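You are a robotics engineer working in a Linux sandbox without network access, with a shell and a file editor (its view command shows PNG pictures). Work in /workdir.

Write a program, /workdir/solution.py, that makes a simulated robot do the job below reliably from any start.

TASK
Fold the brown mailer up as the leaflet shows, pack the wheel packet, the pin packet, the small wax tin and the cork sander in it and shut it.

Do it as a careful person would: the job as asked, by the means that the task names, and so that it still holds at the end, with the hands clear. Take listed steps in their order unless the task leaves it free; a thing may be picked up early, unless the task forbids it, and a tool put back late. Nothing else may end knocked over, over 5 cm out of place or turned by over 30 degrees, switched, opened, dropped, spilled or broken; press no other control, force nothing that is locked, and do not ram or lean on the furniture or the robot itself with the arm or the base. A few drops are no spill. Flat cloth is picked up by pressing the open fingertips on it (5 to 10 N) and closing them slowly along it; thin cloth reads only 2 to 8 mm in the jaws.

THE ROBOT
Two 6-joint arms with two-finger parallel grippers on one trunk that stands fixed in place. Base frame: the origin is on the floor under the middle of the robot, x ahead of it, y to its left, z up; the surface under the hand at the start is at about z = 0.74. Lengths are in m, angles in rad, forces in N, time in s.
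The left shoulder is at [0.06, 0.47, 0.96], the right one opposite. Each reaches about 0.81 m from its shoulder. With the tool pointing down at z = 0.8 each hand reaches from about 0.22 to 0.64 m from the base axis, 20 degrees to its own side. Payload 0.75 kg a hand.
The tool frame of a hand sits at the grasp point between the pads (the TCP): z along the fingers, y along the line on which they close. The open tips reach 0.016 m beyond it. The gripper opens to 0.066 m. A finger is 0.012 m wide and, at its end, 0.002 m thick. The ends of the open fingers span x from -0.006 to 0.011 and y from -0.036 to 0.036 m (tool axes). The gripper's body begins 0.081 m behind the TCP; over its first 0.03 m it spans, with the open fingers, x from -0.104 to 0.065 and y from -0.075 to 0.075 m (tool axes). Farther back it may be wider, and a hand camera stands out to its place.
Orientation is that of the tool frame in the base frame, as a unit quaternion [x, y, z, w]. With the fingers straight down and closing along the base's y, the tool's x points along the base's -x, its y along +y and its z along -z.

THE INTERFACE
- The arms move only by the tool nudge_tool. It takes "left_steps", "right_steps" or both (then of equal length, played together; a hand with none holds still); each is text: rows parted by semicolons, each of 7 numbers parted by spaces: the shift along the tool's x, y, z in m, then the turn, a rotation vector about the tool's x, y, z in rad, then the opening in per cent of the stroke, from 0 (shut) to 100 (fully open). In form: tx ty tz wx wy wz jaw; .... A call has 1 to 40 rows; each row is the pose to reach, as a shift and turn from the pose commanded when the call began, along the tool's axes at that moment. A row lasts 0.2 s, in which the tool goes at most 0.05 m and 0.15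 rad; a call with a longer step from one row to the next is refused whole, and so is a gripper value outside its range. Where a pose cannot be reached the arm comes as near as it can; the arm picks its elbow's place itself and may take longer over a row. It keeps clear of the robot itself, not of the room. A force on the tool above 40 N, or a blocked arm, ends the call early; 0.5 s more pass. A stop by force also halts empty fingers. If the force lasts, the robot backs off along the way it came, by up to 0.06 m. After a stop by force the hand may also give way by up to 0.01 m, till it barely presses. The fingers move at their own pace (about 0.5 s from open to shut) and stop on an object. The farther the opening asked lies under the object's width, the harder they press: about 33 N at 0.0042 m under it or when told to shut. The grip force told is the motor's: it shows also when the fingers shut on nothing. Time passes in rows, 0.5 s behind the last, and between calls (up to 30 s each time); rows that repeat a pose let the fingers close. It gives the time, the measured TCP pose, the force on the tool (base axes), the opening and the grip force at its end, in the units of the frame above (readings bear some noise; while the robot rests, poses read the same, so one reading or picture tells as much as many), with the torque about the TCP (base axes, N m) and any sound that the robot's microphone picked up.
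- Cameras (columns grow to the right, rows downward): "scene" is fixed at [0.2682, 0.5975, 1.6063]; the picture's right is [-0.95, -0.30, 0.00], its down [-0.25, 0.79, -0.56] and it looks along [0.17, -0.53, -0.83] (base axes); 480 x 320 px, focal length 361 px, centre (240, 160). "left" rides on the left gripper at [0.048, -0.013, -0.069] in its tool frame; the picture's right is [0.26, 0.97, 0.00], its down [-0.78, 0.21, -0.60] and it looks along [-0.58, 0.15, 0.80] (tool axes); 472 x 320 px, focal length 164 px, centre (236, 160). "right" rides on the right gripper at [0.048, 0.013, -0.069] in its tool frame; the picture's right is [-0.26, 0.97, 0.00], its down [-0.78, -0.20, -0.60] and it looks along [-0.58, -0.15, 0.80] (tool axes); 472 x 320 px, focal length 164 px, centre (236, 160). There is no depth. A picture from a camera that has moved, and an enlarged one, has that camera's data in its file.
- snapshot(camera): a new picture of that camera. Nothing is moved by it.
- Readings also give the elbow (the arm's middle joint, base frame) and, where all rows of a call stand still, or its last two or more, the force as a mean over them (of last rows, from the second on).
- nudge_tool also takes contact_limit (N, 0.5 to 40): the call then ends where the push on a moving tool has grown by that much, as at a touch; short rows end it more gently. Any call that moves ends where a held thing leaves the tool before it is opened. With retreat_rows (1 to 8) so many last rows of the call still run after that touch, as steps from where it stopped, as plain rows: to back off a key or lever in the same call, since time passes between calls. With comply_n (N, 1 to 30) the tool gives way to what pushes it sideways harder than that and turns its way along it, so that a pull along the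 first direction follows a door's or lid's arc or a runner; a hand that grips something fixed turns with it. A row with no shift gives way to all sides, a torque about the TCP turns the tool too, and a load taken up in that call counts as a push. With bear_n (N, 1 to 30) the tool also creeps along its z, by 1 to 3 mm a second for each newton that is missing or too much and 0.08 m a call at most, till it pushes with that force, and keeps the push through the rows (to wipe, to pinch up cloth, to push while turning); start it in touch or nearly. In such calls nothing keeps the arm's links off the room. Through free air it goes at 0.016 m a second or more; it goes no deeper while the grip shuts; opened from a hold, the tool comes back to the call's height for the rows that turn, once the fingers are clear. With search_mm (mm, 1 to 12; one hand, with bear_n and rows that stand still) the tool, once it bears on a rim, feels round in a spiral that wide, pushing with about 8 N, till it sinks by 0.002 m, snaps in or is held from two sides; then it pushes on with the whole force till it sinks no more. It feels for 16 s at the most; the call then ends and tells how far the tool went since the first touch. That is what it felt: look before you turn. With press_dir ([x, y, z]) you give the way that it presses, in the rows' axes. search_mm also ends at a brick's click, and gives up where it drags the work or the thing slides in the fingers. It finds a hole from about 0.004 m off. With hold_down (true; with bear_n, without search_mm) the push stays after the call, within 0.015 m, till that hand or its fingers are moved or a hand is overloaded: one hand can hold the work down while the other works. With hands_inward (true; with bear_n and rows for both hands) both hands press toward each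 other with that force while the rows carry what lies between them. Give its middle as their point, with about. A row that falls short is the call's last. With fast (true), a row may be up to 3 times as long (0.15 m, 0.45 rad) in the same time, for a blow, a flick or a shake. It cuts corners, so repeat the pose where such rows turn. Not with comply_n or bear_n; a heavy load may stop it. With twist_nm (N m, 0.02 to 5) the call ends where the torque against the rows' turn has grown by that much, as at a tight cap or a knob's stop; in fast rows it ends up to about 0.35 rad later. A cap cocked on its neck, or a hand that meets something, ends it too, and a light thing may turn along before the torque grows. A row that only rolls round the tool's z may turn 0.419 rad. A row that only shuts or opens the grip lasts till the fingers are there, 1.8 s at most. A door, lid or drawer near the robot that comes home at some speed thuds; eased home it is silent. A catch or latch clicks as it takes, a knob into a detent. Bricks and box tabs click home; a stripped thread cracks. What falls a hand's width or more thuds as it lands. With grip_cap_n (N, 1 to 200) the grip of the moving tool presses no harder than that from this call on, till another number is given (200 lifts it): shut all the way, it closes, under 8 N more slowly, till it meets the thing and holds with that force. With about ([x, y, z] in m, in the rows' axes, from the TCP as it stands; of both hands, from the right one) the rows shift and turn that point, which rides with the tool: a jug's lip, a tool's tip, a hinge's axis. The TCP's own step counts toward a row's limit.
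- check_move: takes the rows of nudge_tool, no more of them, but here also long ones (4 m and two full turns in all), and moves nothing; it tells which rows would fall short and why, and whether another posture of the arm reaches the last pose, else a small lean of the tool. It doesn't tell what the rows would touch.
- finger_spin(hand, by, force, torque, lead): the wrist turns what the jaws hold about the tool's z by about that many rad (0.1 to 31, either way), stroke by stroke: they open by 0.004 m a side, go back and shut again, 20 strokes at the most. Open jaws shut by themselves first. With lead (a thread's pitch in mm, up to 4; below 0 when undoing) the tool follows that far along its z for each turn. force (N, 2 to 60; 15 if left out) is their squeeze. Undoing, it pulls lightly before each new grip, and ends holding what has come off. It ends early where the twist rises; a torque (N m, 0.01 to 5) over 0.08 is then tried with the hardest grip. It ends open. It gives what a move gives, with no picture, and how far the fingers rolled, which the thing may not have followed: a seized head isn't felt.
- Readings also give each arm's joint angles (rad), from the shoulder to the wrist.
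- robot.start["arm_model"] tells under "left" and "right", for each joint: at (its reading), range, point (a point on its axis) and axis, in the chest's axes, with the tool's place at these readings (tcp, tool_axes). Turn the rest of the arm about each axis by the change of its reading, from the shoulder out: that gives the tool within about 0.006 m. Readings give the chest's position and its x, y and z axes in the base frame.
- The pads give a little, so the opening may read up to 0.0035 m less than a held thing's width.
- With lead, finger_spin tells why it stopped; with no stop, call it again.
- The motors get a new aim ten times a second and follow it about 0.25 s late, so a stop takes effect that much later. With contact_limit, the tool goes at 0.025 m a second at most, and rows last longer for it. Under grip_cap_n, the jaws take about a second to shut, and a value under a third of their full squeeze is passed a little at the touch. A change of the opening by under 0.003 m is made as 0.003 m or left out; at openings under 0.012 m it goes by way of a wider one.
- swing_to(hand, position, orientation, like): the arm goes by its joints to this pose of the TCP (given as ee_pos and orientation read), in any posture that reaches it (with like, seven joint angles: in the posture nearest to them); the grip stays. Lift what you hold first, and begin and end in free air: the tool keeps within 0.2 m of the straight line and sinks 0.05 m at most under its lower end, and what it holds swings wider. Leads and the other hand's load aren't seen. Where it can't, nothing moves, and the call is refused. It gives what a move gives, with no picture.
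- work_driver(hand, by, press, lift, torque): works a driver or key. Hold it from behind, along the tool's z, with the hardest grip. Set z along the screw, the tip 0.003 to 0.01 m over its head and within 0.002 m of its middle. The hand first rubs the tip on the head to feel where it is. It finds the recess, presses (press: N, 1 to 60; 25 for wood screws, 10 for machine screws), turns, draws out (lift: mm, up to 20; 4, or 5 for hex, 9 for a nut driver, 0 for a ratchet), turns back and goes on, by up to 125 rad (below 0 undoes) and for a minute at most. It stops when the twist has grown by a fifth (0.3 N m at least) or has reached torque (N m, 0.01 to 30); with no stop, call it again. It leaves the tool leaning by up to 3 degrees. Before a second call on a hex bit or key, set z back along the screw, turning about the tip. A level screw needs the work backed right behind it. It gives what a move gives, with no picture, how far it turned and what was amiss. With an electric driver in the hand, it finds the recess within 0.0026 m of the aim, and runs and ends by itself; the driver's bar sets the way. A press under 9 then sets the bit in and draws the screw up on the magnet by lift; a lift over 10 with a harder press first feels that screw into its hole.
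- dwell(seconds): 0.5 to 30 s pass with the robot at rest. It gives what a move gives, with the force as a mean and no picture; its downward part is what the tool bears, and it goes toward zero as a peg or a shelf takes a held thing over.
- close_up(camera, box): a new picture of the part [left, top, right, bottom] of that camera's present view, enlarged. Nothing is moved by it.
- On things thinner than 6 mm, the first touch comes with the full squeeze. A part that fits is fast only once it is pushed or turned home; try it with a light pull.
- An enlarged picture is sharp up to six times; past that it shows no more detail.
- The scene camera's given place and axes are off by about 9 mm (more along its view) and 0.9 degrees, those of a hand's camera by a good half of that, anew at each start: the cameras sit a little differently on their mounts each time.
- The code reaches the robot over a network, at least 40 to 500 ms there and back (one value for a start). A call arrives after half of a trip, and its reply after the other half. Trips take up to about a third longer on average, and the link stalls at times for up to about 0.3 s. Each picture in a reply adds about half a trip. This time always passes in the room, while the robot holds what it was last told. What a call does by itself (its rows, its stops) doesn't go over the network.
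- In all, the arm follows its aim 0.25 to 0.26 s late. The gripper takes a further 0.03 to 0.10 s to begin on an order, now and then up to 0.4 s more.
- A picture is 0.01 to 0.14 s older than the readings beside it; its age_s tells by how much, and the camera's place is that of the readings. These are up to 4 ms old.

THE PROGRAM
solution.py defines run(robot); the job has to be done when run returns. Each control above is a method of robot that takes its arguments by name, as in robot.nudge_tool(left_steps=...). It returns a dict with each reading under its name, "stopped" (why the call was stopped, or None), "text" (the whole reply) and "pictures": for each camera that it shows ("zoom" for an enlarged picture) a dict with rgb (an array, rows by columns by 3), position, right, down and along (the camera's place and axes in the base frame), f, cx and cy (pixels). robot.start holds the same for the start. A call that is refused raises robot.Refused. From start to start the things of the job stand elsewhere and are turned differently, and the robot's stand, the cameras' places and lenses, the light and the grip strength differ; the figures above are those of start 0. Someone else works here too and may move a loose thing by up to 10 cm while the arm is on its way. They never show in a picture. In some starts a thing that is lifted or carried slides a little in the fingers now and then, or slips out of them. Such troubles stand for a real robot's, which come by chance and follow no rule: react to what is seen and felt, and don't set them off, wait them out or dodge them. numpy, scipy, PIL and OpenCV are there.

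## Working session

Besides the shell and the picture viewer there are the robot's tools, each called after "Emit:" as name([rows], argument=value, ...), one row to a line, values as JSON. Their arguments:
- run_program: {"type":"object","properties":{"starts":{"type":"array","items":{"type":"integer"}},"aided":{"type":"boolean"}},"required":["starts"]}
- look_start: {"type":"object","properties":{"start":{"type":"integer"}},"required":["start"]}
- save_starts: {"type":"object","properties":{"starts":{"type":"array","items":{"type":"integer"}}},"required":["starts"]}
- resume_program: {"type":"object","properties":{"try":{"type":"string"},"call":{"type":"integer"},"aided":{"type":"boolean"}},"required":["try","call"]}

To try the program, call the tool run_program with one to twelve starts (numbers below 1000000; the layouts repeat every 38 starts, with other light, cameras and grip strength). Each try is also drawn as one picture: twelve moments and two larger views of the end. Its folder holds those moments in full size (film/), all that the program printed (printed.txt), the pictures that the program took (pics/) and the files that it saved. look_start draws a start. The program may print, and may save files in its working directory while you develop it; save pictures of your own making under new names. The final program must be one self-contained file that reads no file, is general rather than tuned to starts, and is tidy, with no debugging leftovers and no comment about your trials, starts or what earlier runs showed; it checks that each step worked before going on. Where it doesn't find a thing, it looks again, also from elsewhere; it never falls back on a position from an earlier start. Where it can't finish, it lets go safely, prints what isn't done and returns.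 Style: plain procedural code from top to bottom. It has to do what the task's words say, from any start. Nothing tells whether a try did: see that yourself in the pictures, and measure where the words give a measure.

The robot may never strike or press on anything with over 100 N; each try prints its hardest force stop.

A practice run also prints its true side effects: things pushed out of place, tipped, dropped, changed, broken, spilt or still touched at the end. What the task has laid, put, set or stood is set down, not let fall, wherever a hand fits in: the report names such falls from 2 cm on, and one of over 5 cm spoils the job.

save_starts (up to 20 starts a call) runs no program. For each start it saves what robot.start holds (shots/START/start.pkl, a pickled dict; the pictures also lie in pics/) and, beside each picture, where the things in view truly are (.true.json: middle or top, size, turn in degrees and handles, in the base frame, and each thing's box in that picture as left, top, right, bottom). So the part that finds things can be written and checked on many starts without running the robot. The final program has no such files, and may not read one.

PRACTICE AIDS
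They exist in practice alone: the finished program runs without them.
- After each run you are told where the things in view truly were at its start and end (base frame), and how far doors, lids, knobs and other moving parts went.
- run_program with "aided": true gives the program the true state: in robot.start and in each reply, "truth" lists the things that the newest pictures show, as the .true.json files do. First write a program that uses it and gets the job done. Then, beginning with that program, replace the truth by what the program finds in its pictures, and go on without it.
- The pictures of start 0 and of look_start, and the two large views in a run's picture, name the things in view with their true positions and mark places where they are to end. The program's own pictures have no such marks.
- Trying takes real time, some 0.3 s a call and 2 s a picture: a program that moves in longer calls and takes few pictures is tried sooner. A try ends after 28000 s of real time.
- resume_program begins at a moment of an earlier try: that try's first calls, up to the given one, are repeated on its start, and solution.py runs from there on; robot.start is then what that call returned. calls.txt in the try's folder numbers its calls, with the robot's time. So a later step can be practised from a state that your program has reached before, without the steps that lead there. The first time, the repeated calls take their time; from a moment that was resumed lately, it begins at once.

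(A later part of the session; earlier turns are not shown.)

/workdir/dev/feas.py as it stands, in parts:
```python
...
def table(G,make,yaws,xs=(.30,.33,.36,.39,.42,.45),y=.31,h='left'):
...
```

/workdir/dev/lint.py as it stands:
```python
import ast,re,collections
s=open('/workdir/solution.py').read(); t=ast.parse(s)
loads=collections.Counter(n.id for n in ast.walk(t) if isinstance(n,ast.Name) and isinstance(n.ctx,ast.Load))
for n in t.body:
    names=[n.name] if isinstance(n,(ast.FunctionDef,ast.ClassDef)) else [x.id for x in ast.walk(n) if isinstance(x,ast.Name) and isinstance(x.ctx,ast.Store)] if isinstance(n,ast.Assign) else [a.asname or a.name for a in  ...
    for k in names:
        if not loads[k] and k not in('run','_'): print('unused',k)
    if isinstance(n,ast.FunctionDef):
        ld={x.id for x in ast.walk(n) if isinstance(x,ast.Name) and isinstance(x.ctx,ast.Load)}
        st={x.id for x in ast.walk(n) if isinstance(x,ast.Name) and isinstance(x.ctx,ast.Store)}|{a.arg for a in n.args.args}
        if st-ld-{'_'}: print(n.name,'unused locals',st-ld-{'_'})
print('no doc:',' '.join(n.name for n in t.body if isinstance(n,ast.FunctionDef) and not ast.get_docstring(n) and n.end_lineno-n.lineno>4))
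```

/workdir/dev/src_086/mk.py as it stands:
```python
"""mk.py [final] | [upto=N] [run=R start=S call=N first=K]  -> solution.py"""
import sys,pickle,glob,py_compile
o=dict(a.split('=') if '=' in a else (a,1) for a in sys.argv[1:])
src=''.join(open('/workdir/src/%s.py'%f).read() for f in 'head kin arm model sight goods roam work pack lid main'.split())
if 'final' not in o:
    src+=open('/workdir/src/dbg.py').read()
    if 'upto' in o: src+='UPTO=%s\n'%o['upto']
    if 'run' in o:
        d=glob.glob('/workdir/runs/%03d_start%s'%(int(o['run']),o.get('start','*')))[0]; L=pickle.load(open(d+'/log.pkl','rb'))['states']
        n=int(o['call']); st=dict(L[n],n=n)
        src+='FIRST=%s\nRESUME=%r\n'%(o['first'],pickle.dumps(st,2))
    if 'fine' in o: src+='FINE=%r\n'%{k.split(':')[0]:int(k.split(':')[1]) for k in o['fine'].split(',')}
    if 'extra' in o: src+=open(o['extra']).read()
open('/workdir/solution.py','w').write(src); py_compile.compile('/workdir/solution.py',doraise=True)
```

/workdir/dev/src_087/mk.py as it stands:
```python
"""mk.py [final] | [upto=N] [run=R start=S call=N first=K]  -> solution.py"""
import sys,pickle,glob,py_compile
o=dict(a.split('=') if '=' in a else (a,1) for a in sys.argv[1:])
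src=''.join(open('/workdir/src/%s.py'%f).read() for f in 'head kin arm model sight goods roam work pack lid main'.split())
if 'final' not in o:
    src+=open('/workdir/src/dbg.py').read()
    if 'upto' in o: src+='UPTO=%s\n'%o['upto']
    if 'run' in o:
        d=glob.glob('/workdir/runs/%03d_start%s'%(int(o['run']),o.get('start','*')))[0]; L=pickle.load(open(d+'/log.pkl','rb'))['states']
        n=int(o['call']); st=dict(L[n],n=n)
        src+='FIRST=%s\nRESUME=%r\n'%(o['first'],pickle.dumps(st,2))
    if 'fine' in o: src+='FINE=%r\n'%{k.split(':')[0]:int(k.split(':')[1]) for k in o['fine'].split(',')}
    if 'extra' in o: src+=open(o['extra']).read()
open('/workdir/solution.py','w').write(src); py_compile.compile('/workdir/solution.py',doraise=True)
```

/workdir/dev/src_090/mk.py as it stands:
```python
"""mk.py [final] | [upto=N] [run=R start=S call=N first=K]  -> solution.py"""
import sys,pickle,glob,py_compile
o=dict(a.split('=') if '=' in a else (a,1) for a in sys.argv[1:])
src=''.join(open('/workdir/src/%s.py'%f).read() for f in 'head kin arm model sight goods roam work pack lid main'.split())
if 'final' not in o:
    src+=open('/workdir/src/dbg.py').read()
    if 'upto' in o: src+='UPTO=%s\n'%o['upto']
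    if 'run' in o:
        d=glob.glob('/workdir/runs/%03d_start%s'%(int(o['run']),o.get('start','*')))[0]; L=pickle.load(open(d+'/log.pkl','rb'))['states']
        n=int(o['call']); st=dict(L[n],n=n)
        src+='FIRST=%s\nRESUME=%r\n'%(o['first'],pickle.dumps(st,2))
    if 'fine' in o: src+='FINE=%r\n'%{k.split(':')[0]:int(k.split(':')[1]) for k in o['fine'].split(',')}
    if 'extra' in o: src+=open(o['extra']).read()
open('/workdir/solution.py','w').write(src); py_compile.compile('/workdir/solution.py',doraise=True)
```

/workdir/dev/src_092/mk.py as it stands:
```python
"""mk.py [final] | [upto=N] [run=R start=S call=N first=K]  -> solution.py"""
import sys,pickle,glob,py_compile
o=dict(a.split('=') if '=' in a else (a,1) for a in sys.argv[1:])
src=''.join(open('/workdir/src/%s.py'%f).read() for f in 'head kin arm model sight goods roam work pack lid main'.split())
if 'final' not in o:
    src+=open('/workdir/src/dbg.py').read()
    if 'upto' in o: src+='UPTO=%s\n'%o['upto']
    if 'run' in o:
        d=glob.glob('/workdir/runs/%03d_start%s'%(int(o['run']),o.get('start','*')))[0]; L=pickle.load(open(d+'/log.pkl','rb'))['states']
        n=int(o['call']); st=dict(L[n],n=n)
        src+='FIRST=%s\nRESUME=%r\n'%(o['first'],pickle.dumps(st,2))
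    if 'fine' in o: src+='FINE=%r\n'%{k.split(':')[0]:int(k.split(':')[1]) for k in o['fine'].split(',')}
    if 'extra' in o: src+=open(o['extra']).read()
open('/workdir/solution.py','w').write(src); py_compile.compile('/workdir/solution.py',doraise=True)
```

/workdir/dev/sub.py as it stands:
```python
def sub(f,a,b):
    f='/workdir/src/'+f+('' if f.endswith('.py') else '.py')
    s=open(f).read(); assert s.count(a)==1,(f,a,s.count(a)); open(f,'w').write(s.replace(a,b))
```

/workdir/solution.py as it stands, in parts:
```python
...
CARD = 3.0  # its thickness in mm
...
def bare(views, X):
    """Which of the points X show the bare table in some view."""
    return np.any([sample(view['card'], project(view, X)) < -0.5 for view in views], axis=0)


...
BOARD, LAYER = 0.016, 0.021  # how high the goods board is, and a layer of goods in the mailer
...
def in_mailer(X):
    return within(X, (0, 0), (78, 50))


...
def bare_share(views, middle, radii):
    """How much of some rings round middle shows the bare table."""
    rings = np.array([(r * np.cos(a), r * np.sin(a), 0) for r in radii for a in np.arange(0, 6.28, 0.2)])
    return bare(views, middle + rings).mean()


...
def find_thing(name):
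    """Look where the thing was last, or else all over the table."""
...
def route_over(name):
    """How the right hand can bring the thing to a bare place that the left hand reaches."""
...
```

```bash
cd /workdir && cat > /tmp/e.py <<'E'
from sub import sub
sub('pack','''    if in_mailer(place):
        levels = [CARD / 1000, LAYER]
    else:
        levels = [0 if bare_share(views, place, [0.04]) > 0.55 else BOARD]
''','''    levels = (CARD / 1000, LAYER) if in_mailer(place) else (0, BOARD)
''')
sub('pack','''def bare_share(views, middle, radii):
    """How much of some rings round middle shows the bare table."""
    rings = np.array([(r * np.cos(a), r * np.sin(a), 0) for r in radii for a in np.arange(0, 6.28, 0.2)])
    return bare(views, middle + rings).mean()
''','''def is_clear(views, middle):
    """Whether the table is bare round middle."""
    rings = [(r * np.cos(a), r * np.sin(a), 0) for r in (0.015, 0.03, 0.045) for a in np.arange(0, 6.28, 0.2)]
    return bare(views, middle + rings).mean() > 0.97
''')
sub('pack','if views and bare_share(views, spot, [0.015, 0.03, 0.045]) > 0.97]','if views and is_clear(views, spot)]')
sub('pack','''def find_thing(name):
    """Look where the thing was last, or else all over the table."""
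    for turned in (0, 35):
''','''def find_thing(name, aside):
    """Look where the thing was last, or else all over the table, with the views turned aside by so many degrees."""
    for turned in (aside, aside + 35):
''')
sub('pack','''def route_over(name):
    """How the right hand can bring the thing to a bare place that the left hand reaches."""
''','''def route_over(name, liked):
    """How the right hand can bring the thing to a bare place that the left hand reaches, if possible at a liked tilt."""
''')
sub('pack','''    tilts, closings, leans, askews = (10, 20, 0, 30, 40), (90, -90, 0, 180), (90, -90), (0, 180, 30, 210, -30, 150)
''','''    tilts = sorted((10, 20, 0, 30, 40), key=lambda tilt: tilt != liked)
    closings, leans, askews = (90, -90, 0, 180), (90, -90), (0, 180, 30, 210, -30, 150)
''')
sub('pack','''    for tries in range(9):
        find_thing(name)
''','''    for tries in range(9):
        aside, tilt = ((0, 10), (30, 20), (-30, 0))[max(0, tries - 3) % 3]  # late tries look and grip in other ways
        find_thing(name, aside)
''')
sub('pack','route_over(name)\n        if way_in','route_over(name, tilt)\n        if way_in')
E
dev/py.sh /tmp/e.py; grep -n "bare_share\|find_thing\|route_over" src/*.py dev/reach.py; python3 src/mk.py final; python3 dev/lint.py; awk 'length>120' solution.py
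```

```text
src/mock.py:104:        G.update(calibrate=cal,as_view=lambda h,p:{},fit_mailer=lambda v,l:True,match_thing=match,move_thing=move,bare_share=lambda v,m,r_:float(m[1]>.08),
src/pack.py:48:def find_thing(name, aside):
src/pack.py:97:def route_over(name, liked):
src/pack.py:162:        find_thing(name, aside)
src/pack.py:167:        way_over = None if way_in else route_over(name, tilt)
dev/reach.py:30:G['bare_share']=bs; CUR={}
dev/reach.py:41:        if not w: w=route_over(n); h='right'
no doc: 
    """How the right hand can bring the thing to a bare place that the left hand reaches, if possible at a liked tilt."""
```

```bash
cd /workdir && cat > /tmp/e.py <<'E'
from sub import sub
sub('pack','''to a bare place that the left hand reaches, if possible at a liked tilt."""''','''to a bare place that the left hand reaches, at the liked tilt first."""''')
E
dev/py.sh /tmp/e.py; sed -i "s/G\['bare_share'\]=bs/G['is_clear']=lambda v,m:bs(v,m,[.015,.03,.045])>.97/; s/route_over(n)/route_over(n,10)/" dev/reach.py; python3 src/mk.py final; python3 dev/lint.py; awk 'length>120' solution.py; diff dev/final_092.py solution.py | grep -c '^[<>]'; md5sum solution.py
```

```text
no doc: 
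33
c4395dc616a9148d51d09165640a2d30  solution.py
```

Emit:
run_program(starts=[1064,1072,1073,1074,1075,1076,1077,1078,1079,1080,1081,1082])

```text
start 1064: the program ran to its end; ended at 2137 s after 1193 calls; force stops 0; side effects: none; picture: runs/096_start1064/film.png
truly, at the start (base frame, m): brown mailer middle [0.326, 0.183, 0.741], turned -122.0 degrees; wheel packet middle [0.379, -0.19, 0.765], turned -167.0 degrees; brown mailer inside top [0.329, 0.181, 0.743], turned -122.0 degrees; pin packet middle [0.358, -0.121, 0.765], turned -154.0 degrees; small wax tin middle [0.468, -0.16, 0.765], turned 109.0 degrees; cork sander middle [0.445, -0.092, 0.765], turned -173.0 degrees; brown mailer back wall middle [0.399, 0.138, 0.741], turned to -0.0 degrees (shut 90.0, open 0.0); brown mailer lid middle [0.47, 0.095, 0.741], turned to -0.0 degrees (shut 90.0, open 0.0); brown mailer right back ear middle [0.338, 0.041, 0.741], turned to 0.0 degrees (shut 90.0, open 0.0); brown mailer left back ear middle [0.458, 0.237, 0.741], turned to 0.0 degrees (shut 90.0, open 0.0); brown mailer right lid wing middle [0.417, 0.006, 0.741], turned to 0.0 degrees (shut 90.0, open 0.0); goods board middle [0.413, -0.142, 0.748], turned 109.0 degrees; brown mailer left lid wing middle [0.525, 0.182, 0.741], turned to 0.0 degrees (shut 90.0, open 0.0); brown mailer right outer wall middle [0.262, 0.079, 0.741], turned to -0.0 degrees (shut 90.0, open 0.0); brown mailer left outer wall middle [0.39, 0.288, 0.741], turned to -0.0 degrees (shut 90.0, open 0.0); brown mailer tuck flap middle [0.539, 0.053, 0.741], turned to -0.0 degrees (shut 90.0, open 0.0)
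truly, at the end (base frame, m): goods board middle [0.413, -0.142, 0.748], turned 109.0 degrees; brown mailer left wall top middle [0.406, 0.314, 0.799], turned to 92.8 degrees (shut 90.0, open 0.0); brown mailer left outer wall middle [0.405, 0.317, 0.771], turned to 89.5 degrees (shut 90.0, open 0.0); brown mailer left lid wing middle [0.408, 0.306, 0.776], turned to 89.2 degrees (shut 90.0, open 0.0); brown mailer lid middle [0.419, 0.225, 0.797], turned to 91.5 degrees (shut 90.0, open 0.0); brown mailer front wall middle [0.363, 0.216, 0.77], turned to 89.4 degrees (shut 90.0, open 0.0); brown mailer back wall middle [0.474, 0.233, 0.771], turned to 90.9 degrees (shut 90.0, open 0.0)
truly, parts that move: brown mailer back wall turns from 90 (shut) to 0 (open) degrees: -0 at the start, -0.1 to 154.3 on the way, 90.9 at the end; brown mailer lid turns from 90 (shut) to 0 (open) degrees: -0 at the start, -11 to 91.5 on the way, 91.5 at the end; brown mailer right back ear turns from 90 (shut) to 0 (open) degrees: 0 at the start, -23.3 to 154.6 on the way, 89.5 at the end; brown mailer left back ear turns from 90 (shut) to 0 (open) degrees: 0 at the start, -55.2 to 145 on the way, 89.5 at the end; brown mailer right lid wing turns from 90 (shut) to 0 (open) degrees: 0 at the start, 0 to 153.7 on the way, 89.3 at the end; brown mailer left lid wing turns from 90 (shut) to 0 (open) degrees: 0 at the start, -0.3 to 154.5 on the way, 89.2 at the end; brown mailer right outer wall turns from 90 (shut) to 0 (open) degrees: -0 at the start, -2.3 to 90.4 on the way, 89.5 at the end; brown mailer left outer wall turns from 90 (shut) to 0 (open) degrees: -0 at the start, -0.2 to 90.4 on the way, 89.5 at the end
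The mailer is folded, packed and shut.

start 1072: the program ran to its end; ended at 2064 s after 1169 calls; force stops 0; side effects: none; picture: runs/096_start1072/film.png
truly, at the start (base frame, m): brown mailer middle [0.44, 0.243, 0.741], turned -92.0 degrees; wheel packet middle [0.41, -0.087, 0.765], turned 116.0 degrees; brown mailer inside top [0.444, 0.243, 0.743], turned -92.0 degrees; pin packet middle [0.473, -0.051, 0.765], turned 129.0 degrees; small wax tin middle [0.46, -0.167, 0.765], turned 32.0 degrees; cork sander middle [0.521, -0.129, 0.765], turned 110.0 degrees; brown mailer front wall middle [0.355, 0.246, 0.741], turned to 0.0 degrees (shut 90.0, open 0.0); goods board middle [0.465, -0.11, 0.748], turned 32.0 degrees; brown mailer right front ear middle [0.352, 0.131, 0.741], turned to -0.0 degrees (shut 90.0, open 0.0); brown mailer left front ear middle [0.359, 0.361, 0.741], turned to -0.0 degrees (shut 90.0, open 0.0); brown mailer right outer wall middle [0.436, 0.121, 0.741], turned to -0.0 degrees (shut 90.0, open 0.0); brown mailer left outer wall middle [0.444, 0.366, 0.741], turned to -0.0 degrees (shut 90.0, open 0.0); brown mailer right wall top middle [0.435, 0.089, 0.741], turned to 0.0 degrees (shut 90.0, open 0.0); brown mailer back wall middle [0.526, 0.241, 0.741], turned to -0.0 degrees (shut 90.0, open 0.0); brown mailer left wall top middle [0.445, 0.398, 0.741], turned to 0.0 degrees (shut 90.0, open 0.0); brown mailer right inner wall middle [0.434, 0.057, 0.741], turned to 0.0 degrees (shut 90.0, open 0.0)
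truly, at the end (base frame, m): brown mailer left wall top middle [0.41, 0.317, 0.799], turned to 92.4 degrees (shut 90.0, open 0.0); goods board middle [0.465, -0.11, 0.748], turned 32.0 degrees; brown mailer left outer wall middle [0.409, 0.32, 0.771], turned to 89.5 degrees (shut 90.0, open 0.0); brown mailer left inner wall middle [0.41, 0.313, 0.771], turned to 86.9 degrees (shut 90.0, open 0.0); brown mailer left lid wing middle [0.411, 0.309, 0.776], turned to 90.0 degrees (shut 90.0, open 0.0); brown mailer lid middle [0.418, 0.227, 0.797], turned to 91.5 degrees (shut 90.0, open 0.0); brown mailer front wall middle [0.361, 0.222, 0.77], turned to 89.3 degrees (shut 90.0, open 0.0); brown mailer tuck flap middle [0.364, 0.222, 0.769], turned to 88.1 degrees (shut 90.0, open 0.0); brown mailer back wall middle [0.473, 0.232, 0.771], turned to 91.0 degrees (shut 90.0, open 0.0)
truly, parts that move: brown mailer front wall turns from 90 (shut) to 0 (open) degrees: 0 at the start, -0.6 to 155.9 on the way, 89.3 at the end; brown mailer right front ear turns from 90 (shut) to 0 (open) degrees: -0 at the start, -56.1 to 116.5 on the way, 89.5 at the end; brown mailer left front ear turns from 90 (shut) to 0 (open) degrees: -0 at the start, -55.9 to 148.2 on the way, 89.5 at the end; brown mailer right outer wall turns from 90 (shut) to 0 (open) degrees: -0 at the start, -3.6 to 90.4 on the way, 89.5 at the end; brown mailer left outer wall turns from 90 (shut) to 0 (open) degrees: -0 at the start, -0 to 90.4 on the way, 89.5 at the end; brown mailer right wall top turns from 90 (shut) to 0 (open) degrees: 0 at the start, -0.5 to 99.3 on the way, 94.1 at the end; brown mailer back wall turns from 90 (shut) to 0 (open) degrees: -0 at the start, -0.2 to 153.8 on the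 way, 91 at the end; brown mailer left wall top turns from 90 (shut) to 0 (open) degrees: 0 at the start, -0.2 to 95.8 on the way, 92.4 at the end
The mailer is folded, packed and shut.

start 1073: the program ran to its end; ended at 2515 s after 1210 calls; force stops 0; side effects: none; picture: runs/096_start1073/film.png
truly, at the start (base frame, m): brown mailer middle [0.399, 0.287, 0.741], turned -67.0 degrees; wheel packet middle [0.457, -0.064, 0.765], turned 101.0 degrees; brown mailer inside top [0.403, 0.288, 0.743], turned -67.0 degrees; pin packet middle [0.526, -0.045, 0.765], turned 114.0 degrees; small wax tin middle [0.484, -0.154, 0.765], turned 17.0 degrees; cork sander middle [0.553, -0.133, 0.765], turned 95.0 degrees; brown mailer front wall middle [0.321, 0.253, 0.741], turned to 0.0 degrees (shut 90.0, open 0.0); brown mailer right front ear middle [0.368, 0.148, 0.741], turned to -0.0 degrees (shut 90.0, open 0.0); brown mailer right outer wall middle [0.448, 0.174, 0.741], turned to -0.0 degrees (shut 90.0, open 0.0); brown mailer right wall top middle [0.461, 0.144, 0.741], turned to 0.0 degrees (shut 90.0, open 0.0); brown mailer left front ear middle [0.276, 0.359, 0.741], turned to -0.0 degrees (shut 90.0, open 0.0); brown mailer back wall middle [0.478, 0.321, 0.741], turned to -0.0 degrees (shut 90.0, open 0.0); brown mailer right inner wall middle [0.473, 0.115, 0.741], turned to 0.0 degrees (shut 90.0, open 0.0); brown mailer right back ear middle [0.522, 0.215, 0.741], turned to 0.0 degrees (shut 90.0, open 0.0); brown mailer left outer wall middle [0.351, 0.399, 0.741], turned to -0.0 degrees (shut 90.0, open 0.0); brown mailer left wall top middle [0.338, 0.429, 0.741], turned to 0.0 degrees (shut 90.0, open 0.0)
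truly, at the end (base frame, m): brown mailer left wall top middle [0.406, 0.323, 0.799], turned to 92.9 degrees (shut 90.0, open 0.0); brown mailer left outer wall middle [0.406, 0.326, 0.771], turned to 89.5 degrees (shut 90.0, open 0.0); brown mailer left inner wall middle [0.406, 0.319, 0.771], turned to 86.4 degrees (shut 90.0, open 0.0); goods board middle [0.503, -0.1, 0.748], turned 17.0 degrees; brown mailer lid middle [0.416, 0.233, 0.797], turned to 91.4 degrees (shut 90.0, open 0.0); brown mailer front wall middle [0.359, 0.227, 0.77], turned to 89.3 degrees (shut 90.0, open 0.0); brown mailer tuck flap middle [0.362, 0.228, 0.769], turned to 88.1 degrees (shut 90.0, open 0.0); brown mailer back wall middle [0.471, 0.239, 0.771], turned to 91.0 degrees (shut 90.0, open 0.0)
truly, parts that move: brown mailer front wall turns from 90 (shut) to 0 (open) degrees: 0 at the start, -0.5 to 156 on the way, 89.3 at the end; brown mailer right front ear turns from 90 (shut) to 0 (open) degrees: -0 at the start, -56.7 to 114.9 on the way, 89.5 at the end; brown mailer right outer wall turns from 90 (shut) to 0 (open) degrees: -0 at the start, -2.9 to 90.4 on the way, 89.5 at the end; brown mailer right wall top turns from 90 (shut) to 0 (open) degrees: 0 at the start, -0.8 to 99.3 on the way, 93.8 at the end; brown mailer left front ear turns from 90 (shut) to 0 (open) degrees: -0 at the start, -56.3 to 147.5 on the way, 89.5 at the end; brown mailer back wall turns from 90 (shut) to 0 (open) degrees: -0 at the start, -0.1 to 153.9 on the way, 91 at the end; brown mailer right inner wall turns from 90 (shut) to 0 (open) degrees: 0 at the start, -0.1 to 110.5 on the way, 85.4 at the end; brown mailer right back ear turns from 90 (shut) to 0 (open) degrees: 0 at the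 start, -23.3 to 155.6 on the way, 89.5 at the end
The mailer is folded, packed and shut.

start 1074: the program ran to its end; ended at 2124 s after 1157 calls; force stops 0; side effects: none; picture: runs/096_start1074/film.png
truly, at the start (base frame, m): brown mailer middle [0.294, 0.187, 0.741], turned -110.0 degrees; wheel packet middle [0.377, -0.09, 0.765], turned 78.0 degrees; brown mailer inside top [0.298, 0.186, 0.743], turned -110.0 degrees; pin packet middle [0.448, -0.1, 0.765], turned 91.0 degrees; small wax tin middle [0.367, -0.183, 0.765], turned -6.0 degrees; cork sander middle [0.438, -0.191, 0.765], turned 72.0 degrees; goods board middle [0.406, -0.141, 0.748], turned -6.0 degrees; brown mailer back wall middle [0.374, 0.157, 0.741], turned to -0.0 degrees (shut 90.0, open 0.0); brown mailer right outer wall middle [0.252, 0.072, 0.741], turned to -0.0 degrees (shut 90.0, open 0.0); brown mailer right back ear middle [0.333, 0.05, 0.741], turned to 0.0 degrees (shut 90.0, open 0.0); brown mailer front wall middle [0.214, 0.217, 0.741], turned to 0.0 degrees (shut 90.0, open 0.0); brown mailer right wall top middle [0.24, 0.042, 0.741], turned to 0.0 degrees (shut 90.0, open 0.0); brown mailer lid middle [0.453, 0.128, 0.741], turned to -0.0 degrees (shut 90.0, open 0.0); brown mailer right front ear middle [0.175, 0.109, 0.741], turned to -0.0 degrees (shut 90.0, open 0.0); brown mailer left outer wall middle [0.337, 0.302, 0.741], turned to -0.0 degrees (shut 90.0, open 0.0); brown mailer left back ear middle [0.413, 0.266, 0.741], turned to 0.0 degrees (shut 90.0, open 0.0)
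truly, at the end (base frame, m): goods board middle [0.406, -0.141, 0.748], turned -6.0 degrees; brown mailer left wall top middle [0.399, 0.321, 0.799], turned to 92.7 degrees (shut 90.0, open 0.0); brown mailer left outer wall middle [0.399, 0.324, 0.771], turned to 89.5 degrees (shut 90.0, open 0.0); brown mailer left inner wall middle [0.399, 0.317, 0.771], turned to 86.6 degrees (shut 90.0, open 0.0); brown mailer left lid wing middle [0.4, 0.313, 0.776], turned to 90.1 degrees (shut 90.0, open 0.0); brown mailer lid middle [0.404, 0.231, 0.797], turned to 91.4 degrees (shut 90.0, open 0.0); brown mailer front wall middle [0.347, 0.228, 0.77], turned to 89.3 degrees (shut 90.0, open 0.0); brown mailer back wall middle [0.46, 0.234, 0.771], turned to 91.0 degrees (shut 90.0, open 0.0)
truly, parts that move: brown mailer back wall turns from 90 (shut) to 0 (open) degrees: -0 at the start, -0.1 to 153.5 on the way, 91 at the end; brown mailer right outer wall turns from 90 (shut) to 0 (open) degrees: -0 at the start, -2.1 to 90.4 on the way, 89.5 at the end; brown mailer right back ear turns from 90 (shut) to 0 (open) degrees: 0 at the start, -21.8 to 157.5 on the way, 89.5 at the end; brown mailer front wall turns from 90 (shut) to 0 (open) degrees: 0 at the start, -0.1 to 157.5 on the way, 89.3 at the end; brown mailer right wall top turns from 90 (shut) to 0 (open) degrees: 0 at the start, -0.5 to 98.7 on the way, 94 at the end; brown mailer lid turns from 90 (shut) to 0 (open) degrees: -0 at the start, -10.1 to 91.5 on the way, 91.4 at the end; brown mailer right front ear turns from 90 (shut) to 0 (open) degrees: -0 at the start, -61.6 to 117.5 on the way, 89.5 at the end; brown mailer left outer wall turns from 90 (shut) to 0 (open) degrees: -0 at the start, -0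 to 90.5 on the way, 89.5 at the end
The mailer is folded, packed and shut.

start 1075: the program ran to its end; ended at 2068 s after 1146 calls; force stops 0; side effects: none; picture: runs/096_start1075/film.png
truly, at the start (base frame, m): brown mailer middle [0.307, 0.224, 0.741], turned -97.0 degrees; wheel packet middle [0.338, -0.133, 0.765], turned 163.0 degrees; brown mailer inside top [0.311, 0.224, 0.743], turned -97.0 degrees; pin packet middle [0.354, -0.063, 0.765], turned 176.0 degrees; small wax tin middle [0.43, -0.151, 0.765], turned 79.0 degrees; cork sander middle [0.444, -0.08, 0.765], turned 157.0 degrees; brown mailer back wall middle [0.393, 0.215, 0.741], turned to -0.0 degrees (shut 90.0, open 0.0); goods board middle [0.392, -0.109, 0.748], turned 79.0 degrees; brown mailer left back ear middle [0.404, 0.329, 0.741], turned to 0.0 degrees (shut 90.0, open 0.0); brown mailer left outer wall middle [0.321, 0.346, 0.741], turned to -0.0 degrees (shut 90.0, open 0.0); brown mailer lid middle [0.476, 0.205, 0.741], turned to -0.0 degrees (shut 90.0, open 0.0); brown mailer right inner wall middle [0.286, 0.039, 0.741], turned to 0.0 degrees (shut 90.0, open 0.0); brown mailer front wall middle [0.223, 0.234, 0.741], turned to 0.0 degrees (shut 90.0, open 0.0); brown mailer right back ear middle [0.378, 0.101, 0.741], turned to 0.0 degrees (shut 90.0, open 0.0); brown mailer left wall top middle [0.325, 0.378, 0.741], turned to 0.0 degrees (shut 90.0, open 0.0); brown mailer right outer wall middle [0.293, 0.103, 0.741], turned to -0.0 degrees (shut 90.0, open 0.0)
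truly, at the end (base frame, m): brown mailer left wall top middle [0.41, 0.316, 0.799], turned to 92.7 degrees (shut 90.0, open 0.0); goods board middle [0.392, -0.109, 0.748], turned 79.0 degrees; brown mailer left outer wall middle [0.41, 0.319, 0.771], turned to 89.5 degrees (shut 90.0, open 0.0); brown mailer left inner wall middle [0.41, 0.312, 0.771], turned to 86.6 degrees (shut 90.0, open 0.0); brown mailer lid middle [0.416, 0.226, 0.797], turned to 91.4 degrees (shut 90.0, open 0.0); brown mailer front wall middle [0.359, 0.223, 0.77], turned to 89.3 degrees (shut 90.0, open 0.0); brown mailer tuck flap middle [0.362, 0.223, 0.769], turned to 88.1 degrees (shut 90.0, open 0.0); brown mailer back wall middle [0.471, 0.229, 0.771], turned to 91.0 degrees (shut 90.0, open 0.0)
truly, parts that move: brown mailer back wall turns from 90 (shut) to 0 (open) degrees: -0 at the start, -0.2 to 153.2 on the way, 91 at the end; brown mailer left back ear turns from 90 (shut) to 0 (open) degrees: 0 at the start, -52.5 to 144.2 on the way, 89.5 at the end; brown mailer left outer wall turns from 90 (shut) to 0 (open) degrees: -0 at the start, -0.3 to 90.4 on the way, 89.5 at the end; brown mailer lid turns from 90 (shut) to 0 (open) degrees: -0 at the start, -10.1 to 91.5 on the way, 91.4 at the end; brown mailer right inner wall turns from 90 (shut) to 0 (open) degrees: 0 at the start, 0 to 110.1 on the way, 84.5 at the end; brown mailer front wall turns from 90 (shut) to 0 (open) degrees: 0 at the start, 0 to 156.7 on the way, 89.3 at the end; brown mailer right back ear turns from 90 (shut) to 0 (open) degrees: 0 at the start, -20.9 to 160.8 on the way, 89.5 at the end; brown mailer left wall top turns from 90 (shut) to 0 (open) degrees: 0 at the start, 0 to 97.2 on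 the way, 92.7 at the end
The mailer is folded, packed and shut.

start 1076: the program ran to its end; ended at 2406 s after 1159 calls; force stops 0; side effects: none; picture: runs/096_start1076/film.png
truly, at the start (base frame, m): brown mailer middle [0.334, 0.33, 0.741], turned -108.0 degrees; wheel packet middle [0.386, -0.112, 0.765], turned -132.0 degrees; brown mailer inside top [0.338, 0.329, 0.743], turned -108.0 degrees; pin packet middle [0.329, -0.067, 0.765], turned -119.0 degrees; small wax tin middle [0.442, -0.036, 0.765], turned 144.0 degrees; cork sander middle [0.384, 0.007, 0.765], turned -138.0 degrees; goods board middle [0.387, -0.053, 0.748], turned 144.0 degrees; brown mailer right outer wall middle [0.296, 0.214, 0.741], turned to -0.0 degrees (shut 90.0, open 0.0); brown mailer right inner wall middle [0.276, 0.153, 0.741], turned to 0.0 degrees (shut 90.0, open 0.0); brown mailer right back ear middle [0.378, 0.195, 0.741], turned to 0.0 degrees (shut 90.0, open 0.0); brown mailer right wall top middle [0.286, 0.183, 0.741], turned to 0.0 degrees (shut 90.0, open 0.0); brown mailer back wall middle [0.415, 0.304, 0.741], turned to -0.0 degrees (shut 90.0, open 0.0); brown mailer right front ear middle [0.218, 0.247, 0.741], turned to -0.0 degrees (shut 90.0, open 0.0); brown mailer front wall middle [0.253, 0.357, 0.741], turned to 0.0 degrees (shut 90.0, open 0.0); brown mailer right lid wing middle [0.464, 0.179, 0.741], turned to 0.0 degrees (shut 90.0, open 0.0); brown mailer lid middle [0.495, 0.278, 0.741], turned to -0.0 degrees (shut 90.0, open 0.0)
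truly, at the end (base frame, m): brown mailer left wall top middle [0.409, 0.314, 0.799], turned to 93.0 degrees (shut 90.0, open 0.0); brown mailer left inner wall middle [0.409, 0.31, 0.771], turned to 86.3 degrees (shut 90.0, open 0.0); goods board middle [0.387, -0.053, 0.748], turned 144.0 degrees; brown mailer lid middle [0.415, 0.224, 0.797], turned to 91.5 degrees (shut 90.0, open 0.0); brown mailer front wall middle [0.358, 0.22, 0.77], turned to 89.3 degrees (shut 90.0, open 0.0); brown mailer tuck flap middle [0.361, 0.22, 0.769], turned to 88.1 degrees (shut 90.0, open 0.0); brown mailer back wall middle [0.47, 0.227, 0.771], turned to 90.9 degrees (shut 90.0, open 0.0)
truly, parts that move: brown mailer right outer wall turns from 90 (shut) to 0 (open) degrees: -0 at the start, -2.8 to 90.4 on the way, 89.5 at the end; brown mailer right inner wall turns from 90 (shut) to 0 (open) degrees: 0 at the start, -0.1 to 110.6 on the way, 85.4 at the end; brown mailer right back ear turns from 90 (shut) to 0 (open) degrees: 0 at the start, -22.7 to 157.4 on the way, 89.5 at the end; brown mailer right wall top turns from 90 (shut) to 0 (open) degrees: 0 at the start, -0.5 to 99.3 on the way, 93.9 at the end; brown mailer back wall turns from 90 (shut) to 0 (open) degrees: -0 at the start, -0 to 153.8 on the way, 90.9 at the end; brown mailer right front ear turns from 90 (shut) to 0 (open) degrees: -0 at the start, -58 to 117.8 on the way, 89.5 at the end; brown mailer front wall turns from 90 (shut) to 0 (open) degrees: 0 at the start, 0 to 156.4 on the way, 89.3 at the end; brown mailer right lid wing turns from 90 (shut) to 0 (open) degrees: 0 at the start, 0 to 154.2 on the way, 91.5 at the end
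The mailer is folded, packed and shut.

start 1077: the program ran to its end; ended at 2167 s after 1169 calls; force stops 0; side effects: none; picture: runs/096_start1077/film.png
truly, at the start (base frame, m): brown mailer middle [0.311, 0.157, 0.741], turned -60.0 degrees; wheel packet middle [0.323, -0.129, 0.765], turned 101.0 degrees; brown mailer inside top [0.315, 0.159, 0.743], turned -60.0 degrees; pin packet middle [0.392, -0.11, 0.765], turned 114.0 degrees; small wax tin middle [0.35, -0.219, 0.765], turned 17.0 degrees; cork sander middle [0.419, -0.198, 0.765], turned 95.0 degrees; goods board middle [0.369, -0.165, 0.748], turned 17.0 degrees; brown mailer back wall middle [0.385, 0.2, 0.741], turned to -0.0 degrees (shut 90.0, open 0.0); brown mailer front wall middle [0.237, 0.114, 0.741], turned to 0.0 degrees (shut 90.0, open 0.0); brown mailer right outer wall middle [0.373, 0.051, 0.741], turned to -0.0 degrees (shut 90.0, open 0.0); brown mailer right back ear middle [0.442, 0.099, 0.741], turned to 0.0 degrees (shut 90.0, open 0.0); brown mailer right front ear middle [0.296, 0.015, 0.741], turned to -0.0 degrees (shut 90.0, open 0.0); brown mailer right wall top middle [0.389, 0.023, 0.741], turned to 0.0 degrees (shut 90.0, open 0.0); brown mailer left outer wall middle [0.25, 0.263, 0.741], turned to -0.0 degrees (shut 90.0, open 0.0); brown mailer left back ear middle [0.326, 0.298, 0.741], turned to 0.0 degrees (shut 90.0, open 0.0); brown mailer lid middle [0.458, 0.242, 0.741], turned to -0.0 degrees (shut 90.0, open 0.0)
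truly, at the end (base frame, m): goods board middle [0.369, -0.165, 0.748], turned 17.0 degrees; brown mailer left wall top middle [0.418, 0.306, 0.799], turned to 92.6 degrees (shut 90.0, open 0.0); brown mailer left inner wall middle [0.419, 0.302, 0.771], turned to 86.7 degrees (shut 90.0, open 0.0); brown mailer lid middle [0.426, 0.216, 0.797], turned to 91.5 degrees (shut 90.0, open 0.0); brown mailer front wall middle [0.369, 0.211, 0.77], turned to 89.2 degrees (shut 90.0, open 0.0); brown mailer back wall middle [0.482, 0.221, 0.771], turned to 91.0 degrees (shut 90.0, open 0.0)
truly, parts that move: brown mailer back wall turns from 90 (shut) to 0 (open) degrees: -0 at the start, -0 to 154.2 on the way, 91 at the end; brown mailer front wall turns from 90 (shut) to 0 (open) degrees: 0 at the start, -0.2 to 155.1 on the way, 89.2 at the end; brown mailer right outer wall turns from 90 (shut) to 0 (open) degrees: -0 at the start, -2 to 90.4 on the way, 89.5 at the end; brown mailer right back ear turns from 90 (shut) to 0 (open) degrees: 0 at the start, -23.2 to 152.7 on the way, 89.5 at the end; brown mailer right front ear turns from 90 (shut) to 0 (open) degrees: -0 at the start, -25.8 to 121.4 on the way, 89.5 at the end; brown mailer right wall top turns from 90 (shut) to 0 (open) degrees: 0 at the start, -0.5 to 98.5 on the way, 93.6 at the end; brown mailer left outer wall turns from 90 (shut) to 0 (open) degrees: -0 at the start, -0.1 to 90.4 on the way, 89.5 at the end; brown mailer left back ear turns from 90 (shut) to 0 (open) degrees: 0 at the start, -55.6 to 146.4 on the way, 89.5 at the end
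The mailer is folded, packed and shut.

start 1078: the program ran to its end; ended at 2157 s after 1134 calls; force stops 0; side effects: none; picture: runs/096_start1078/film.png
truly, at the start (base frame, m): brown mailer middle [0.351, 0.218, 0.741], turned -63.0 degrees; wheel packet middle [0.473, -0.106, 0.765], turned -6.0 degrees; brown mailer inside top [0.355, 0.22, 0.743], turned -63.0 degrees; pin packet middle [0.471, -0.178, 0.765], turned 7.0 degrees; small wax tin middle [0.379, -0.106, 0.765], turned -90.0 degrees; cork sander middle [0.379, -0.178, 0.765], turned -12.0 degrees; goods board middle [0.425, -0.14, 0.748], turned -90.0 degrees; brown mailer front wall middle [0.275, 0.18, 0.741], turned to 0.0 degrees (shut 90.0, open 0.0); brown mailer right front ear middle [0.328, 0.078, 0.741], turned to -0.0 degrees (shut 90.0, open 0.0); brown mailer right outer wall middle [0.406, 0.109, 0.741], turned to -0.0 degrees (shut 90.0, open 0.0); brown mailer right wall top middle [0.421, 0.08, 0.741], turned to 0.0 degrees (shut 90.0, open 0.0); brown mailer right inner wall middle [0.435, 0.052, 0.741], turned to 0.0 degrees (shut 90.0, open 0.0); brown mailer back wall middle [0.427, 0.257, 0.741], turned to -0.0 degrees (shut 90.0, open 0.0); brown mailer right back ear middle [0.478, 0.154, 0.741], turned to 0.0 degrees (shut 90.0, open 0.0); brown mailer left front ear middle [0.224, 0.283, 0.741], turned to -0.0 degrees (shut 90.0, open 0.0); brown mailer left outer wall middle [0.296, 0.328, 0.741], turned to -0.0 degrees (shut 90.0, open 0.0)
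truly, at the end (base frame, m): goods board middle [0.425, -0.14, 0.748], turned -90.0 degrees; brown mailer left wall top middle [0.397, 0.317, 0.799], turned to 92.1 degrees (shut 90.0, open 0.0); brown mailer left outer wall middle [0.396, 0.32, 0.771], turned to 89.5 degrees (shut 90.0, open 0.0); brown mailer left lid wing middle [0.398, 0.309, 0.776], turned to 90.4 degrees (shut 90.0, open 0.0); brown mailer lid middle [0.408, 0.227, 0.797], turned to 91.4 degrees (shut 90.0, open 0.0); brown mailer front wall middle [0.35, 0.221, 0.77], turned to 89.3 degrees (shut 90.0, open 0.0); brown mailer back wall middle [0.463, 0.234, 0.771], turned to 91.0 degrees (shut 90.0, open 0.0)
truly, parts that move: brown mailer front wall turns from 90 (shut) to 0 (open) degrees: 0 at the start, -0.1 to 155.9 on the way, 89.3 at the end; brown mailer right front ear turns from 90 (shut) to 0 (open) degrees: -0 at the start, -27.8 to 117.7 on the way, 89.5 at the end; brown mailer right outer wall turns from 90 (shut) to 0 (open) degrees: -0 at the start, -3.7 to 90.4 on the way, 89.6 at the end; brown mailer right wall top turns from 90 (shut) to 0 (open) degrees: 0 at the start, -0.5 to 99.3 on the way, 94.7 at the end; brown mailer right inner wall turns from 90 (shut) to 0 (open) degrees: 0 at the start, -0.1 to 111.4 on the way, 84.6 at the end; brown mailer back wall turns from 90 (shut) to 0 (open) degrees: -0 at the start, -0.3 to 154.2 on the way, 91 at the end; brown mailer right back ear turns from 90 (shut) to 0 (open) degrees: 0 at the start, -23.4 to 156.2 on the way, 89.5 at the end; brown mailer left front ear turns from 90 (shut) to 0 (open) degrees: -0 at the start, -56.1 to 147.6 on the way, 89.5 at the end
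The mailer is folded, packed and shut.

start 1079: the program ran to its end; ended at 2590 s after 1123 calls; force stops 0; side effects: none; picture: runs/096_start1079/film.png
truly, at the start (base frame, m): brown mailer middle [0.373, 0.309, 0.741], turned -96.0 degrees; wheel packet middle [0.47, -0.017, 0.765], turned -2.0 degrees; brown mailer inside top [0.377, 0.309, 0.743], turned -96.0 degrees; pin packet middle [0.473, -0.089, 0.765], turned 11.0 degrees; small wax tin middle [0.376, -0.024, 0.765], turned -86.0 degrees; cork sander middle [0.382, -0.095, 0.765], turned -8.0 degrees; goods board middle [0.425, -0.054, 0.748], turned -86.0 degrees; brown mailer right outer wall middle [0.36, 0.187, 0.741], turned to -0.0 degrees (shut 90.0, open 0.0); brown mailer back wall middle [0.459, 0.3, 0.741], turned to -0.0 degrees (shut 90.0, open 0.0); brown mailer right back ear middle [0.445, 0.186, 0.741], turned to 0.0 degrees (shut 90.0, open 0.0); brown mailer front wall middle [0.289, 0.318, 0.741], turned to 0.0 degrees (shut 90.0, open 0.0); brown mailer right wall top middle [0.357, 0.155, 0.741], turned to 0.0 degrees (shut 90.0, open 0.0); brown mailer right front ear middle [0.277, 0.204, 0.741], turned to -0.0 degrees (shut 90.0, open 0.0); brown mailer right inner wall middle [0.353, 0.124, 0.741], turned to 0.0 degrees (shut 90.0, open 0.0); brown mailer lid middle [0.542, 0.291, 0.741], turned to -0.0 degrees (shut 90.0, open 0.0); brown mailer left outer wall middle [0.387, 0.431, 0.741], turned to -0.0 degrees (shut 90.0, open 0.0)
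truly, at the end (base frame, m): brown mailer left wall top middle [0.41, 0.316, 0.799], turned to 92.4 degrees (shut 90.0, open 0.0); brown mailer left outer wall middle [0.41, 0.319, 0.771], turned to 89.5 degrees (shut 90.0, open 0.0); brown mailer left inner wall middle [0.41, 0.312, 0.771], turned to 86.9 degrees (shut 90.0, open 0.0); goods board middle [0.425, -0.054, 0.748], turned -86.0 degrees; brown mailer lid middle [0.417, 0.226, 0.797], turned to 91.5 degrees (shut 90.0, open 0.0); brown mailer front wall middle [0.36, 0.222, 0.77], turned to 89.3 degrees (shut 90.0, open 0.0); brown mailer back wall middle [0.472, 0.23, 0.771], turned to 90.9 degrees (shut 90.0, open 0.0)
truly, parts that move: brown mailer right outer wall turns from 90 (shut) to 0 (open) degrees: -0 at the start, -3.7 to 90.4 on the way, 89.5 at the end; brown mailer back wall turns from 90 (shut) to 0 (open) degrees: -0 at the start, -0.3 to 155 on the way, 90.9 at the end; brown mailer right back ear turns from 90 (shut) to 0 (open) degrees: 0 at the start, -25.9 to 156.8 on the way, 89.5 at the end; brown mailer front wall turns from 90 (shut) to 0 (open) degrees: 0 at the start, -0.1 to 155.6 on the way, 89.3 at the end; brown mailer right wall top turns from 90 (shut) to 0 (open) degrees: 0 at the start, -0.5 to 98.7 on the way, 94.1 at the end; brown mailer right front ear turns from 90 (shut) to 0 (open) degrees: -0 at the start, -28.4 to 120.7 on the way, 89.5 at the end; brown mailer right inner wall turns from 90 (shut) to 0 (open) degrees: 0 at the start, 0 to 111 on the way, 85.1 at the end; brown mailer lid turns from 90 (shut) to 0 (open) degrees: -0 at the start, -10.4 to 91.5 on the way, 91.5 at the end
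The mailer is folded, packed and shut.

start 1080: the program ran to its end; ended at 2081 s after 1137 calls; force stops 0; side effects: none; picture: runs/096_start1080/film.png
truly, at the start (base frame, m): brown mailer middle [0.341, 0.218, 0.741], turned -107.0 degrees; wheel packet middle [0.399, -0.134, 0.765], turned 178.0 degrees; brown mailer inside top [0.345, 0.217, 0.743], turned -107.0 degrees; pin packet middle [0.396, -0.062, 0.765], turned -169.0 degrees; small wax tin middle [0.493, -0.129, 0.765], turned 94.0 degrees; cork sander middle [0.488, -0.057, 0.765], turned 172.0 degrees; goods board middle [0.445, -0.097, 0.748], turned 94.0 degrees; brown mailer back wall middle [0.423, 0.193, 0.741], turned to -0.0 degrees (shut 90.0, open 0.0); brown mailer front wall middle [0.259, 0.242, 0.741], turned to 0.0 degrees (shut 90.0, open 0.0); brown mailer left outer wall middle [0.376, 0.335, 0.741], turned to -0.0 degrees (shut 90.0, open 0.0); brown mailer right inner wall middle [0.288, 0.039, 0.741], turned to 0.0 degrees (shut 90.0, open 0.0); brown mailer left back ear middle [0.455, 0.304, 0.741], turned to 0.0 degrees (shut 90.0, open 0.0); brown mailer right outer wall middle [0.306, 0.1, 0.741], turned to -0.0 degrees (shut 90.0, open 0.0); brown mailer left front ear middle [0.293, 0.352, 0.741], turned to -0.0 degrees (shut 90.0, open 0.0); brown mailer left wall top middle [0.385, 0.366, 0.741], turned to 0.0 degrees (shut 90.0, open 0.0); brown mailer right back ear middle [0.389, 0.084, 0.741], turned to 0.0 degrees (shut 90.0, open 0.0)
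truly, at the end (base frame, m): brown mailer left wall top middle [0.412, 0.315, 0.799], turned to 92.3 degrees (shut 90.0, open 0.0); goods board middle [0.445, -0.097, 0.748], turned 94.0 degrees; brown mailer left outer wall middle [0.412, 0.318, 0.771], turned to 89.5 degrees (shut 90.0, open 0.0); brown mailer left inner wall middle [0.412, 0.311, 0.771], turned to 87.0 degrees (shut 90.0, open 0.0); brown mailer left lid wing middle [0.413, 0.307, 0.776], turned to 91.2 degrees (shut 90.0, open 0.0); brown mailer lid middle [0.416, 0.225, 0.797], turned to 91.4 degrees (shut 90.0, open 0.0); brown mailer front wall middle [0.359, 0.223, 0.77], turned to 89.3 degrees (shut 90.0, open 0.0); brown mailer back wall middle [0.472, 0.227, 0.771], turned to 91.0 degrees (shut 90.0, open 0.0)
truly, parts that move: brown mailer back wall turns from 90 (shut) to 0 (open) degrees: -0 at the start, -0 to 154.3 on the way, 91 at the end; brown mailer front wall turns from 90 (shut) to 0 (open) degrees: 0 at the start, -0.1 to 155.3 on the way, 89.3 at the end; brown mailer left outer wall turns from 90 (shut) to 0 (open) degrees: -0 at the start, -0 to 90.6 on the way, 89.5 at the end; brown mailer right inner wall turns from 90 (shut) to 0 (open) degrees: 0 at the start, 0 to 111.8 on the way, 85.6 at the end; brown mailer left back ear turns from 90 (shut) to 0 (open) degrees: 0 at the start, -55.4 to 147.3 on the way, 89.5 at the end; brown mailer right outer wall turns from 90 (shut) to 0 (open) degrees: -0 at the start, -2.4 to 90.4 on the way, 89.5 at the end; brown mailer left front ear turns from 90 (shut) to 0 (open) degrees: -0 at the start, -55.5 to 146.9 on the way, 89.5 at the end; brown mailer left wall top turns from 90 (shut) to 0 (open) degrees: 0 at the start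, -0.3 to 98.2 on the way, 92.3 at the end
The mailer is folded, packed and shut.

start 1081: the program ran to its end; ended at 2105 s after 1121 calls; force stops 0; side effects: none; picture: runs/096_start1081/film.png
truly, at the start (base frame, m): brown mailer middle [0.288, 0.194, 0.741], turned -106.0 degrees; wheel packet middle [0.457, -0.198, 0.765], turned -80.0 degrees; brown mailer inside top [0.292, 0.193, 0.743], turned -106.0 degrees; pin packet middle [0.387, -0.215, 0.765], turned -67.0 degrees; small wax tin middle [0.432, -0.107, 0.765], turned -164.0 degrees; cork sander middle [0.363, -0.127, 0.765], turned -86.0 degrees; brown mailer right back ear middle [0.338, 0.06, 0.741], turned to 0.0 degrees (shut 90.0, open 0.0); brown mailer back wall middle [0.371, 0.17, 0.741], turned to -0.0 degrees (shut 90.0, open 0.0); brown mailer right outer wall middle [0.255, 0.076, 0.741], turned to -0.0 degrees (shut 90.0, open 0.0); brown mailer right lid wing middle [0.424, 0.048, 0.741], turned to 0.0 degrees (shut 90.0, open 0.0); brown mailer right wall top middle [0.246, 0.045, 0.741], turned to 0.0 degrees (shut 90.0, open 0.0); brown mailer lid middle [0.451, 0.147, 0.741], turned to -0.0 degrees (shut 90.0, open 0.0); brown mailer right inner wall middle [0.237, 0.014, 0.741], turned to 0.0 degrees (shut 90.0, open 0.0); brown mailer right front ear middle [0.176, 0.106, 0.741], turned to -0.0 degrees (shut 90.0, open 0.0); brown mailer front wall middle [0.206, 0.217, 0.741], turned to 0.0 degrees (shut 90.0, open 0.0); brown mailer left back ear middle [0.401, 0.281, 0.741], turned to 0.0 degrees (shut 90.0, open 0.0)
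truly, at the end (base frame, m): goods board middle [0.412, -0.161, 0.748], turned -164.0 degrees; brown mailer left wall top middle [0.402, 0.321, 0.799], turned to 92.8 degrees (shut 90.0, open 0.0); brown mailer left outer wall middle [0.402, 0.324, 0.771], turned to 89.5 degrees (shut 90.0, open 0.0); brown mailer left inner wall middle [0.403, 0.317, 0.771], turned to 86.5 degrees (shut 90.0, open 0.0); brown mailer left lid wing middle [0.404, 0.313, 0.776], turned to 90.4 degrees (shut 90.0, open 0.0); brown mailer lid middle [0.411, 0.231, 0.797], turned to 91.5 degrees (shut 90.0, open 0.0); brown mailer front wall middle [0.354, 0.226, 0.77], turned to 89.3 degrees (shut 90.0, open 0.0); brown mailer back wall middle [0.466, 0.236, 0.771], turned to 90.9 degrees (shut 90.0, open 0.0)
truly, parts that move: brown mailer right back ear turns from 90 (shut) to 0 (open) degrees: 0 at the start, -21.1 to 159.3 on the way, 89.5 at the end; brown mailer back wall turns from 90 (shut) to 0 (open) degrees: -0 at the start, -0 to 153.3 on the way, 90.9 at the end; brown mailer right outer wall turns from 90 (shut) to 0 (open) degrees: -0 at the start, -2.6 to 90.4 on the way, 89.5 at the end; brown mailer right lid wing turns from 90 (shut) to 0 (open) degrees: 0 at the start, 0 to 153.8 on the way, 91.4 at the end; brown mailer right wall top turns from 90 (shut) to 0 (open) degrees: 0 at the start, -0.5 to 98.6 on the way, 92.1 at the end; brown mailer lid turns from 90 (shut) to 0 (open) degrees: -0 at the start, -10.8 to 91.5 on the way, 91.5 at the end; brown mailer right inner wall turns from 90 (shut) to 0 (open) degrees: 0 at the start, 0 to 112.1 on the way, 87.2 at the end; brown mailer right front ear turns from 90 (shut) to 0 (open) degrees: -0 at the start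, -55.8 to 120 on the way, 89.5 at the end
The mailer is folded, packed and shut.

start 1082: the program ran to its end; ended at 2047 s after 1112 calls; force stops 0; side effects: none; picture: runs/096_start1082/film.png
truly, at the start (base frame, m): brown mailer middle [0.321, 0.231, 0.741], turned -85.0 degrees; wheel packet middle [0.478, -0.147, 0.765], turned -35.0 degrees; brown mailer inside top [0.325, 0.231, 0.743], turned -85.0 degrees; pin packet middle [0.441, -0.209, 0.765], turned -22.0 degrees; small wax tin middle [0.396, -0.101, 0.765], turned -119.0 degrees; cork sander middle [0.361, -0.164, 0.765], turned -41.0 degrees; goods board middle [0.419, -0.153, 0.748], turned -119.0 degrees; brown mailer right inner wall middle [0.337, 0.045, 0.741], turned to 0.0 degrees (shut 90.0, open 0.0); brown mailer right outer wall middle [0.331, 0.109, 0.741], turned to -0.0 degrees (shut 90.0, open 0.0); brown mailer right wall top middle [0.334, 0.077, 0.741], turned to 0.0 degrees (shut 90.0, open 0.0); brown mailer right front ear middle [0.247, 0.11, 0.741], turned to -0.0 degrees (shut 90.0, open 0.0); brown mailer right back ear middle [0.415, 0.123, 0.741], turned to 0.0 degrees (shut 90.0, open 0.0); brown mailer front wall middle [0.236, 0.224, 0.741], turned to 0.0 degrees (shut 90.0, open 0.0); brown mailer back wall middle [0.407, 0.238, 0.741], turned to -0.0 degrees (shut 90.0, open 0.0); brown mailer right lid wing middle [0.5, 0.142, 0.741], turned to 0.0 degrees (shut 90.0, open 0.0); brown mailer lid middle [0.49, 0.245, 0.741], turned to -0.0 degrees (shut 90.0, open 0.0)
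truly, at the end (base frame, m): goods board middle [0.419, -0.153, 0.748], turned -119.0 degrees; brown mailer left wall top middle [0.406, 0.312, 0.799], turned to 92.4 degrees (shut 90.0, open 0.0); brown mailer left outer wall middle [0.406, 0.315, 0.771], turned to 89.5 degrees (shut 90.0, open 0.0); brown mailer left lid wing middle [0.408, 0.303, 0.776], turned to 90.7 degrees (shut 90.0, open 0.0); brown mailer lid middle [0.416, 0.222, 0.797], turned to 91.5 degrees (shut 90.0, open 0.0); brown mailer front wall middle [0.359, 0.216, 0.77], turned to 89.3 degrees (shut 90.0, open 0.0); brown mailer back wall middle [0.472, 0.228, 0.771], turned to 90.9 degrees (shut 90.0, open 0.0)
truly, parts that move: brown mailer right inner wall turns from 90 (shut) to 0 (open) degrees: 0 at the start, -0.1 to 111.1 on the way, 85.5 at the end; brown mailer right outer wall turns from 90 (shut) to 0 (open) degrees: -0 at the start, -3 to 90.4 on the way, 89.5 at the end; brown mailer right wall top turns from 90 (shut) to 0 (open) degrees: 0 at the start, -0.5 to 99.2 on the way, 93.8 at the end; brown mailer right front ear turns from 90 (shut) to 0 (open) degrees: -0 at the start, -54.9 to 123.5 on the way, 89.5 at the end; brown mailer right back ear turns from 90 (shut) to 0 (open) degrees: 0 at the start, -22.8 to 153.1 on the way, 89.5 at the end; brown mailer front wall turns from 90 (shut) to 0 (open) degrees: 0 at the start, -0.6 to 155.5 on the way, 89.3 at the end; brown mailer back wall turns from 90 (shut) to 0 (open) degrees: -0 at the start, -0 to 154.1 on the way, 90.9 at the end; brown mailer right lid wing turns from 90 (shut) to 0 (open) degrees: 0 at the start, 0 to 154.2 on the way, 90.5 at the end
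The mailer is folded, packed and shut.
```

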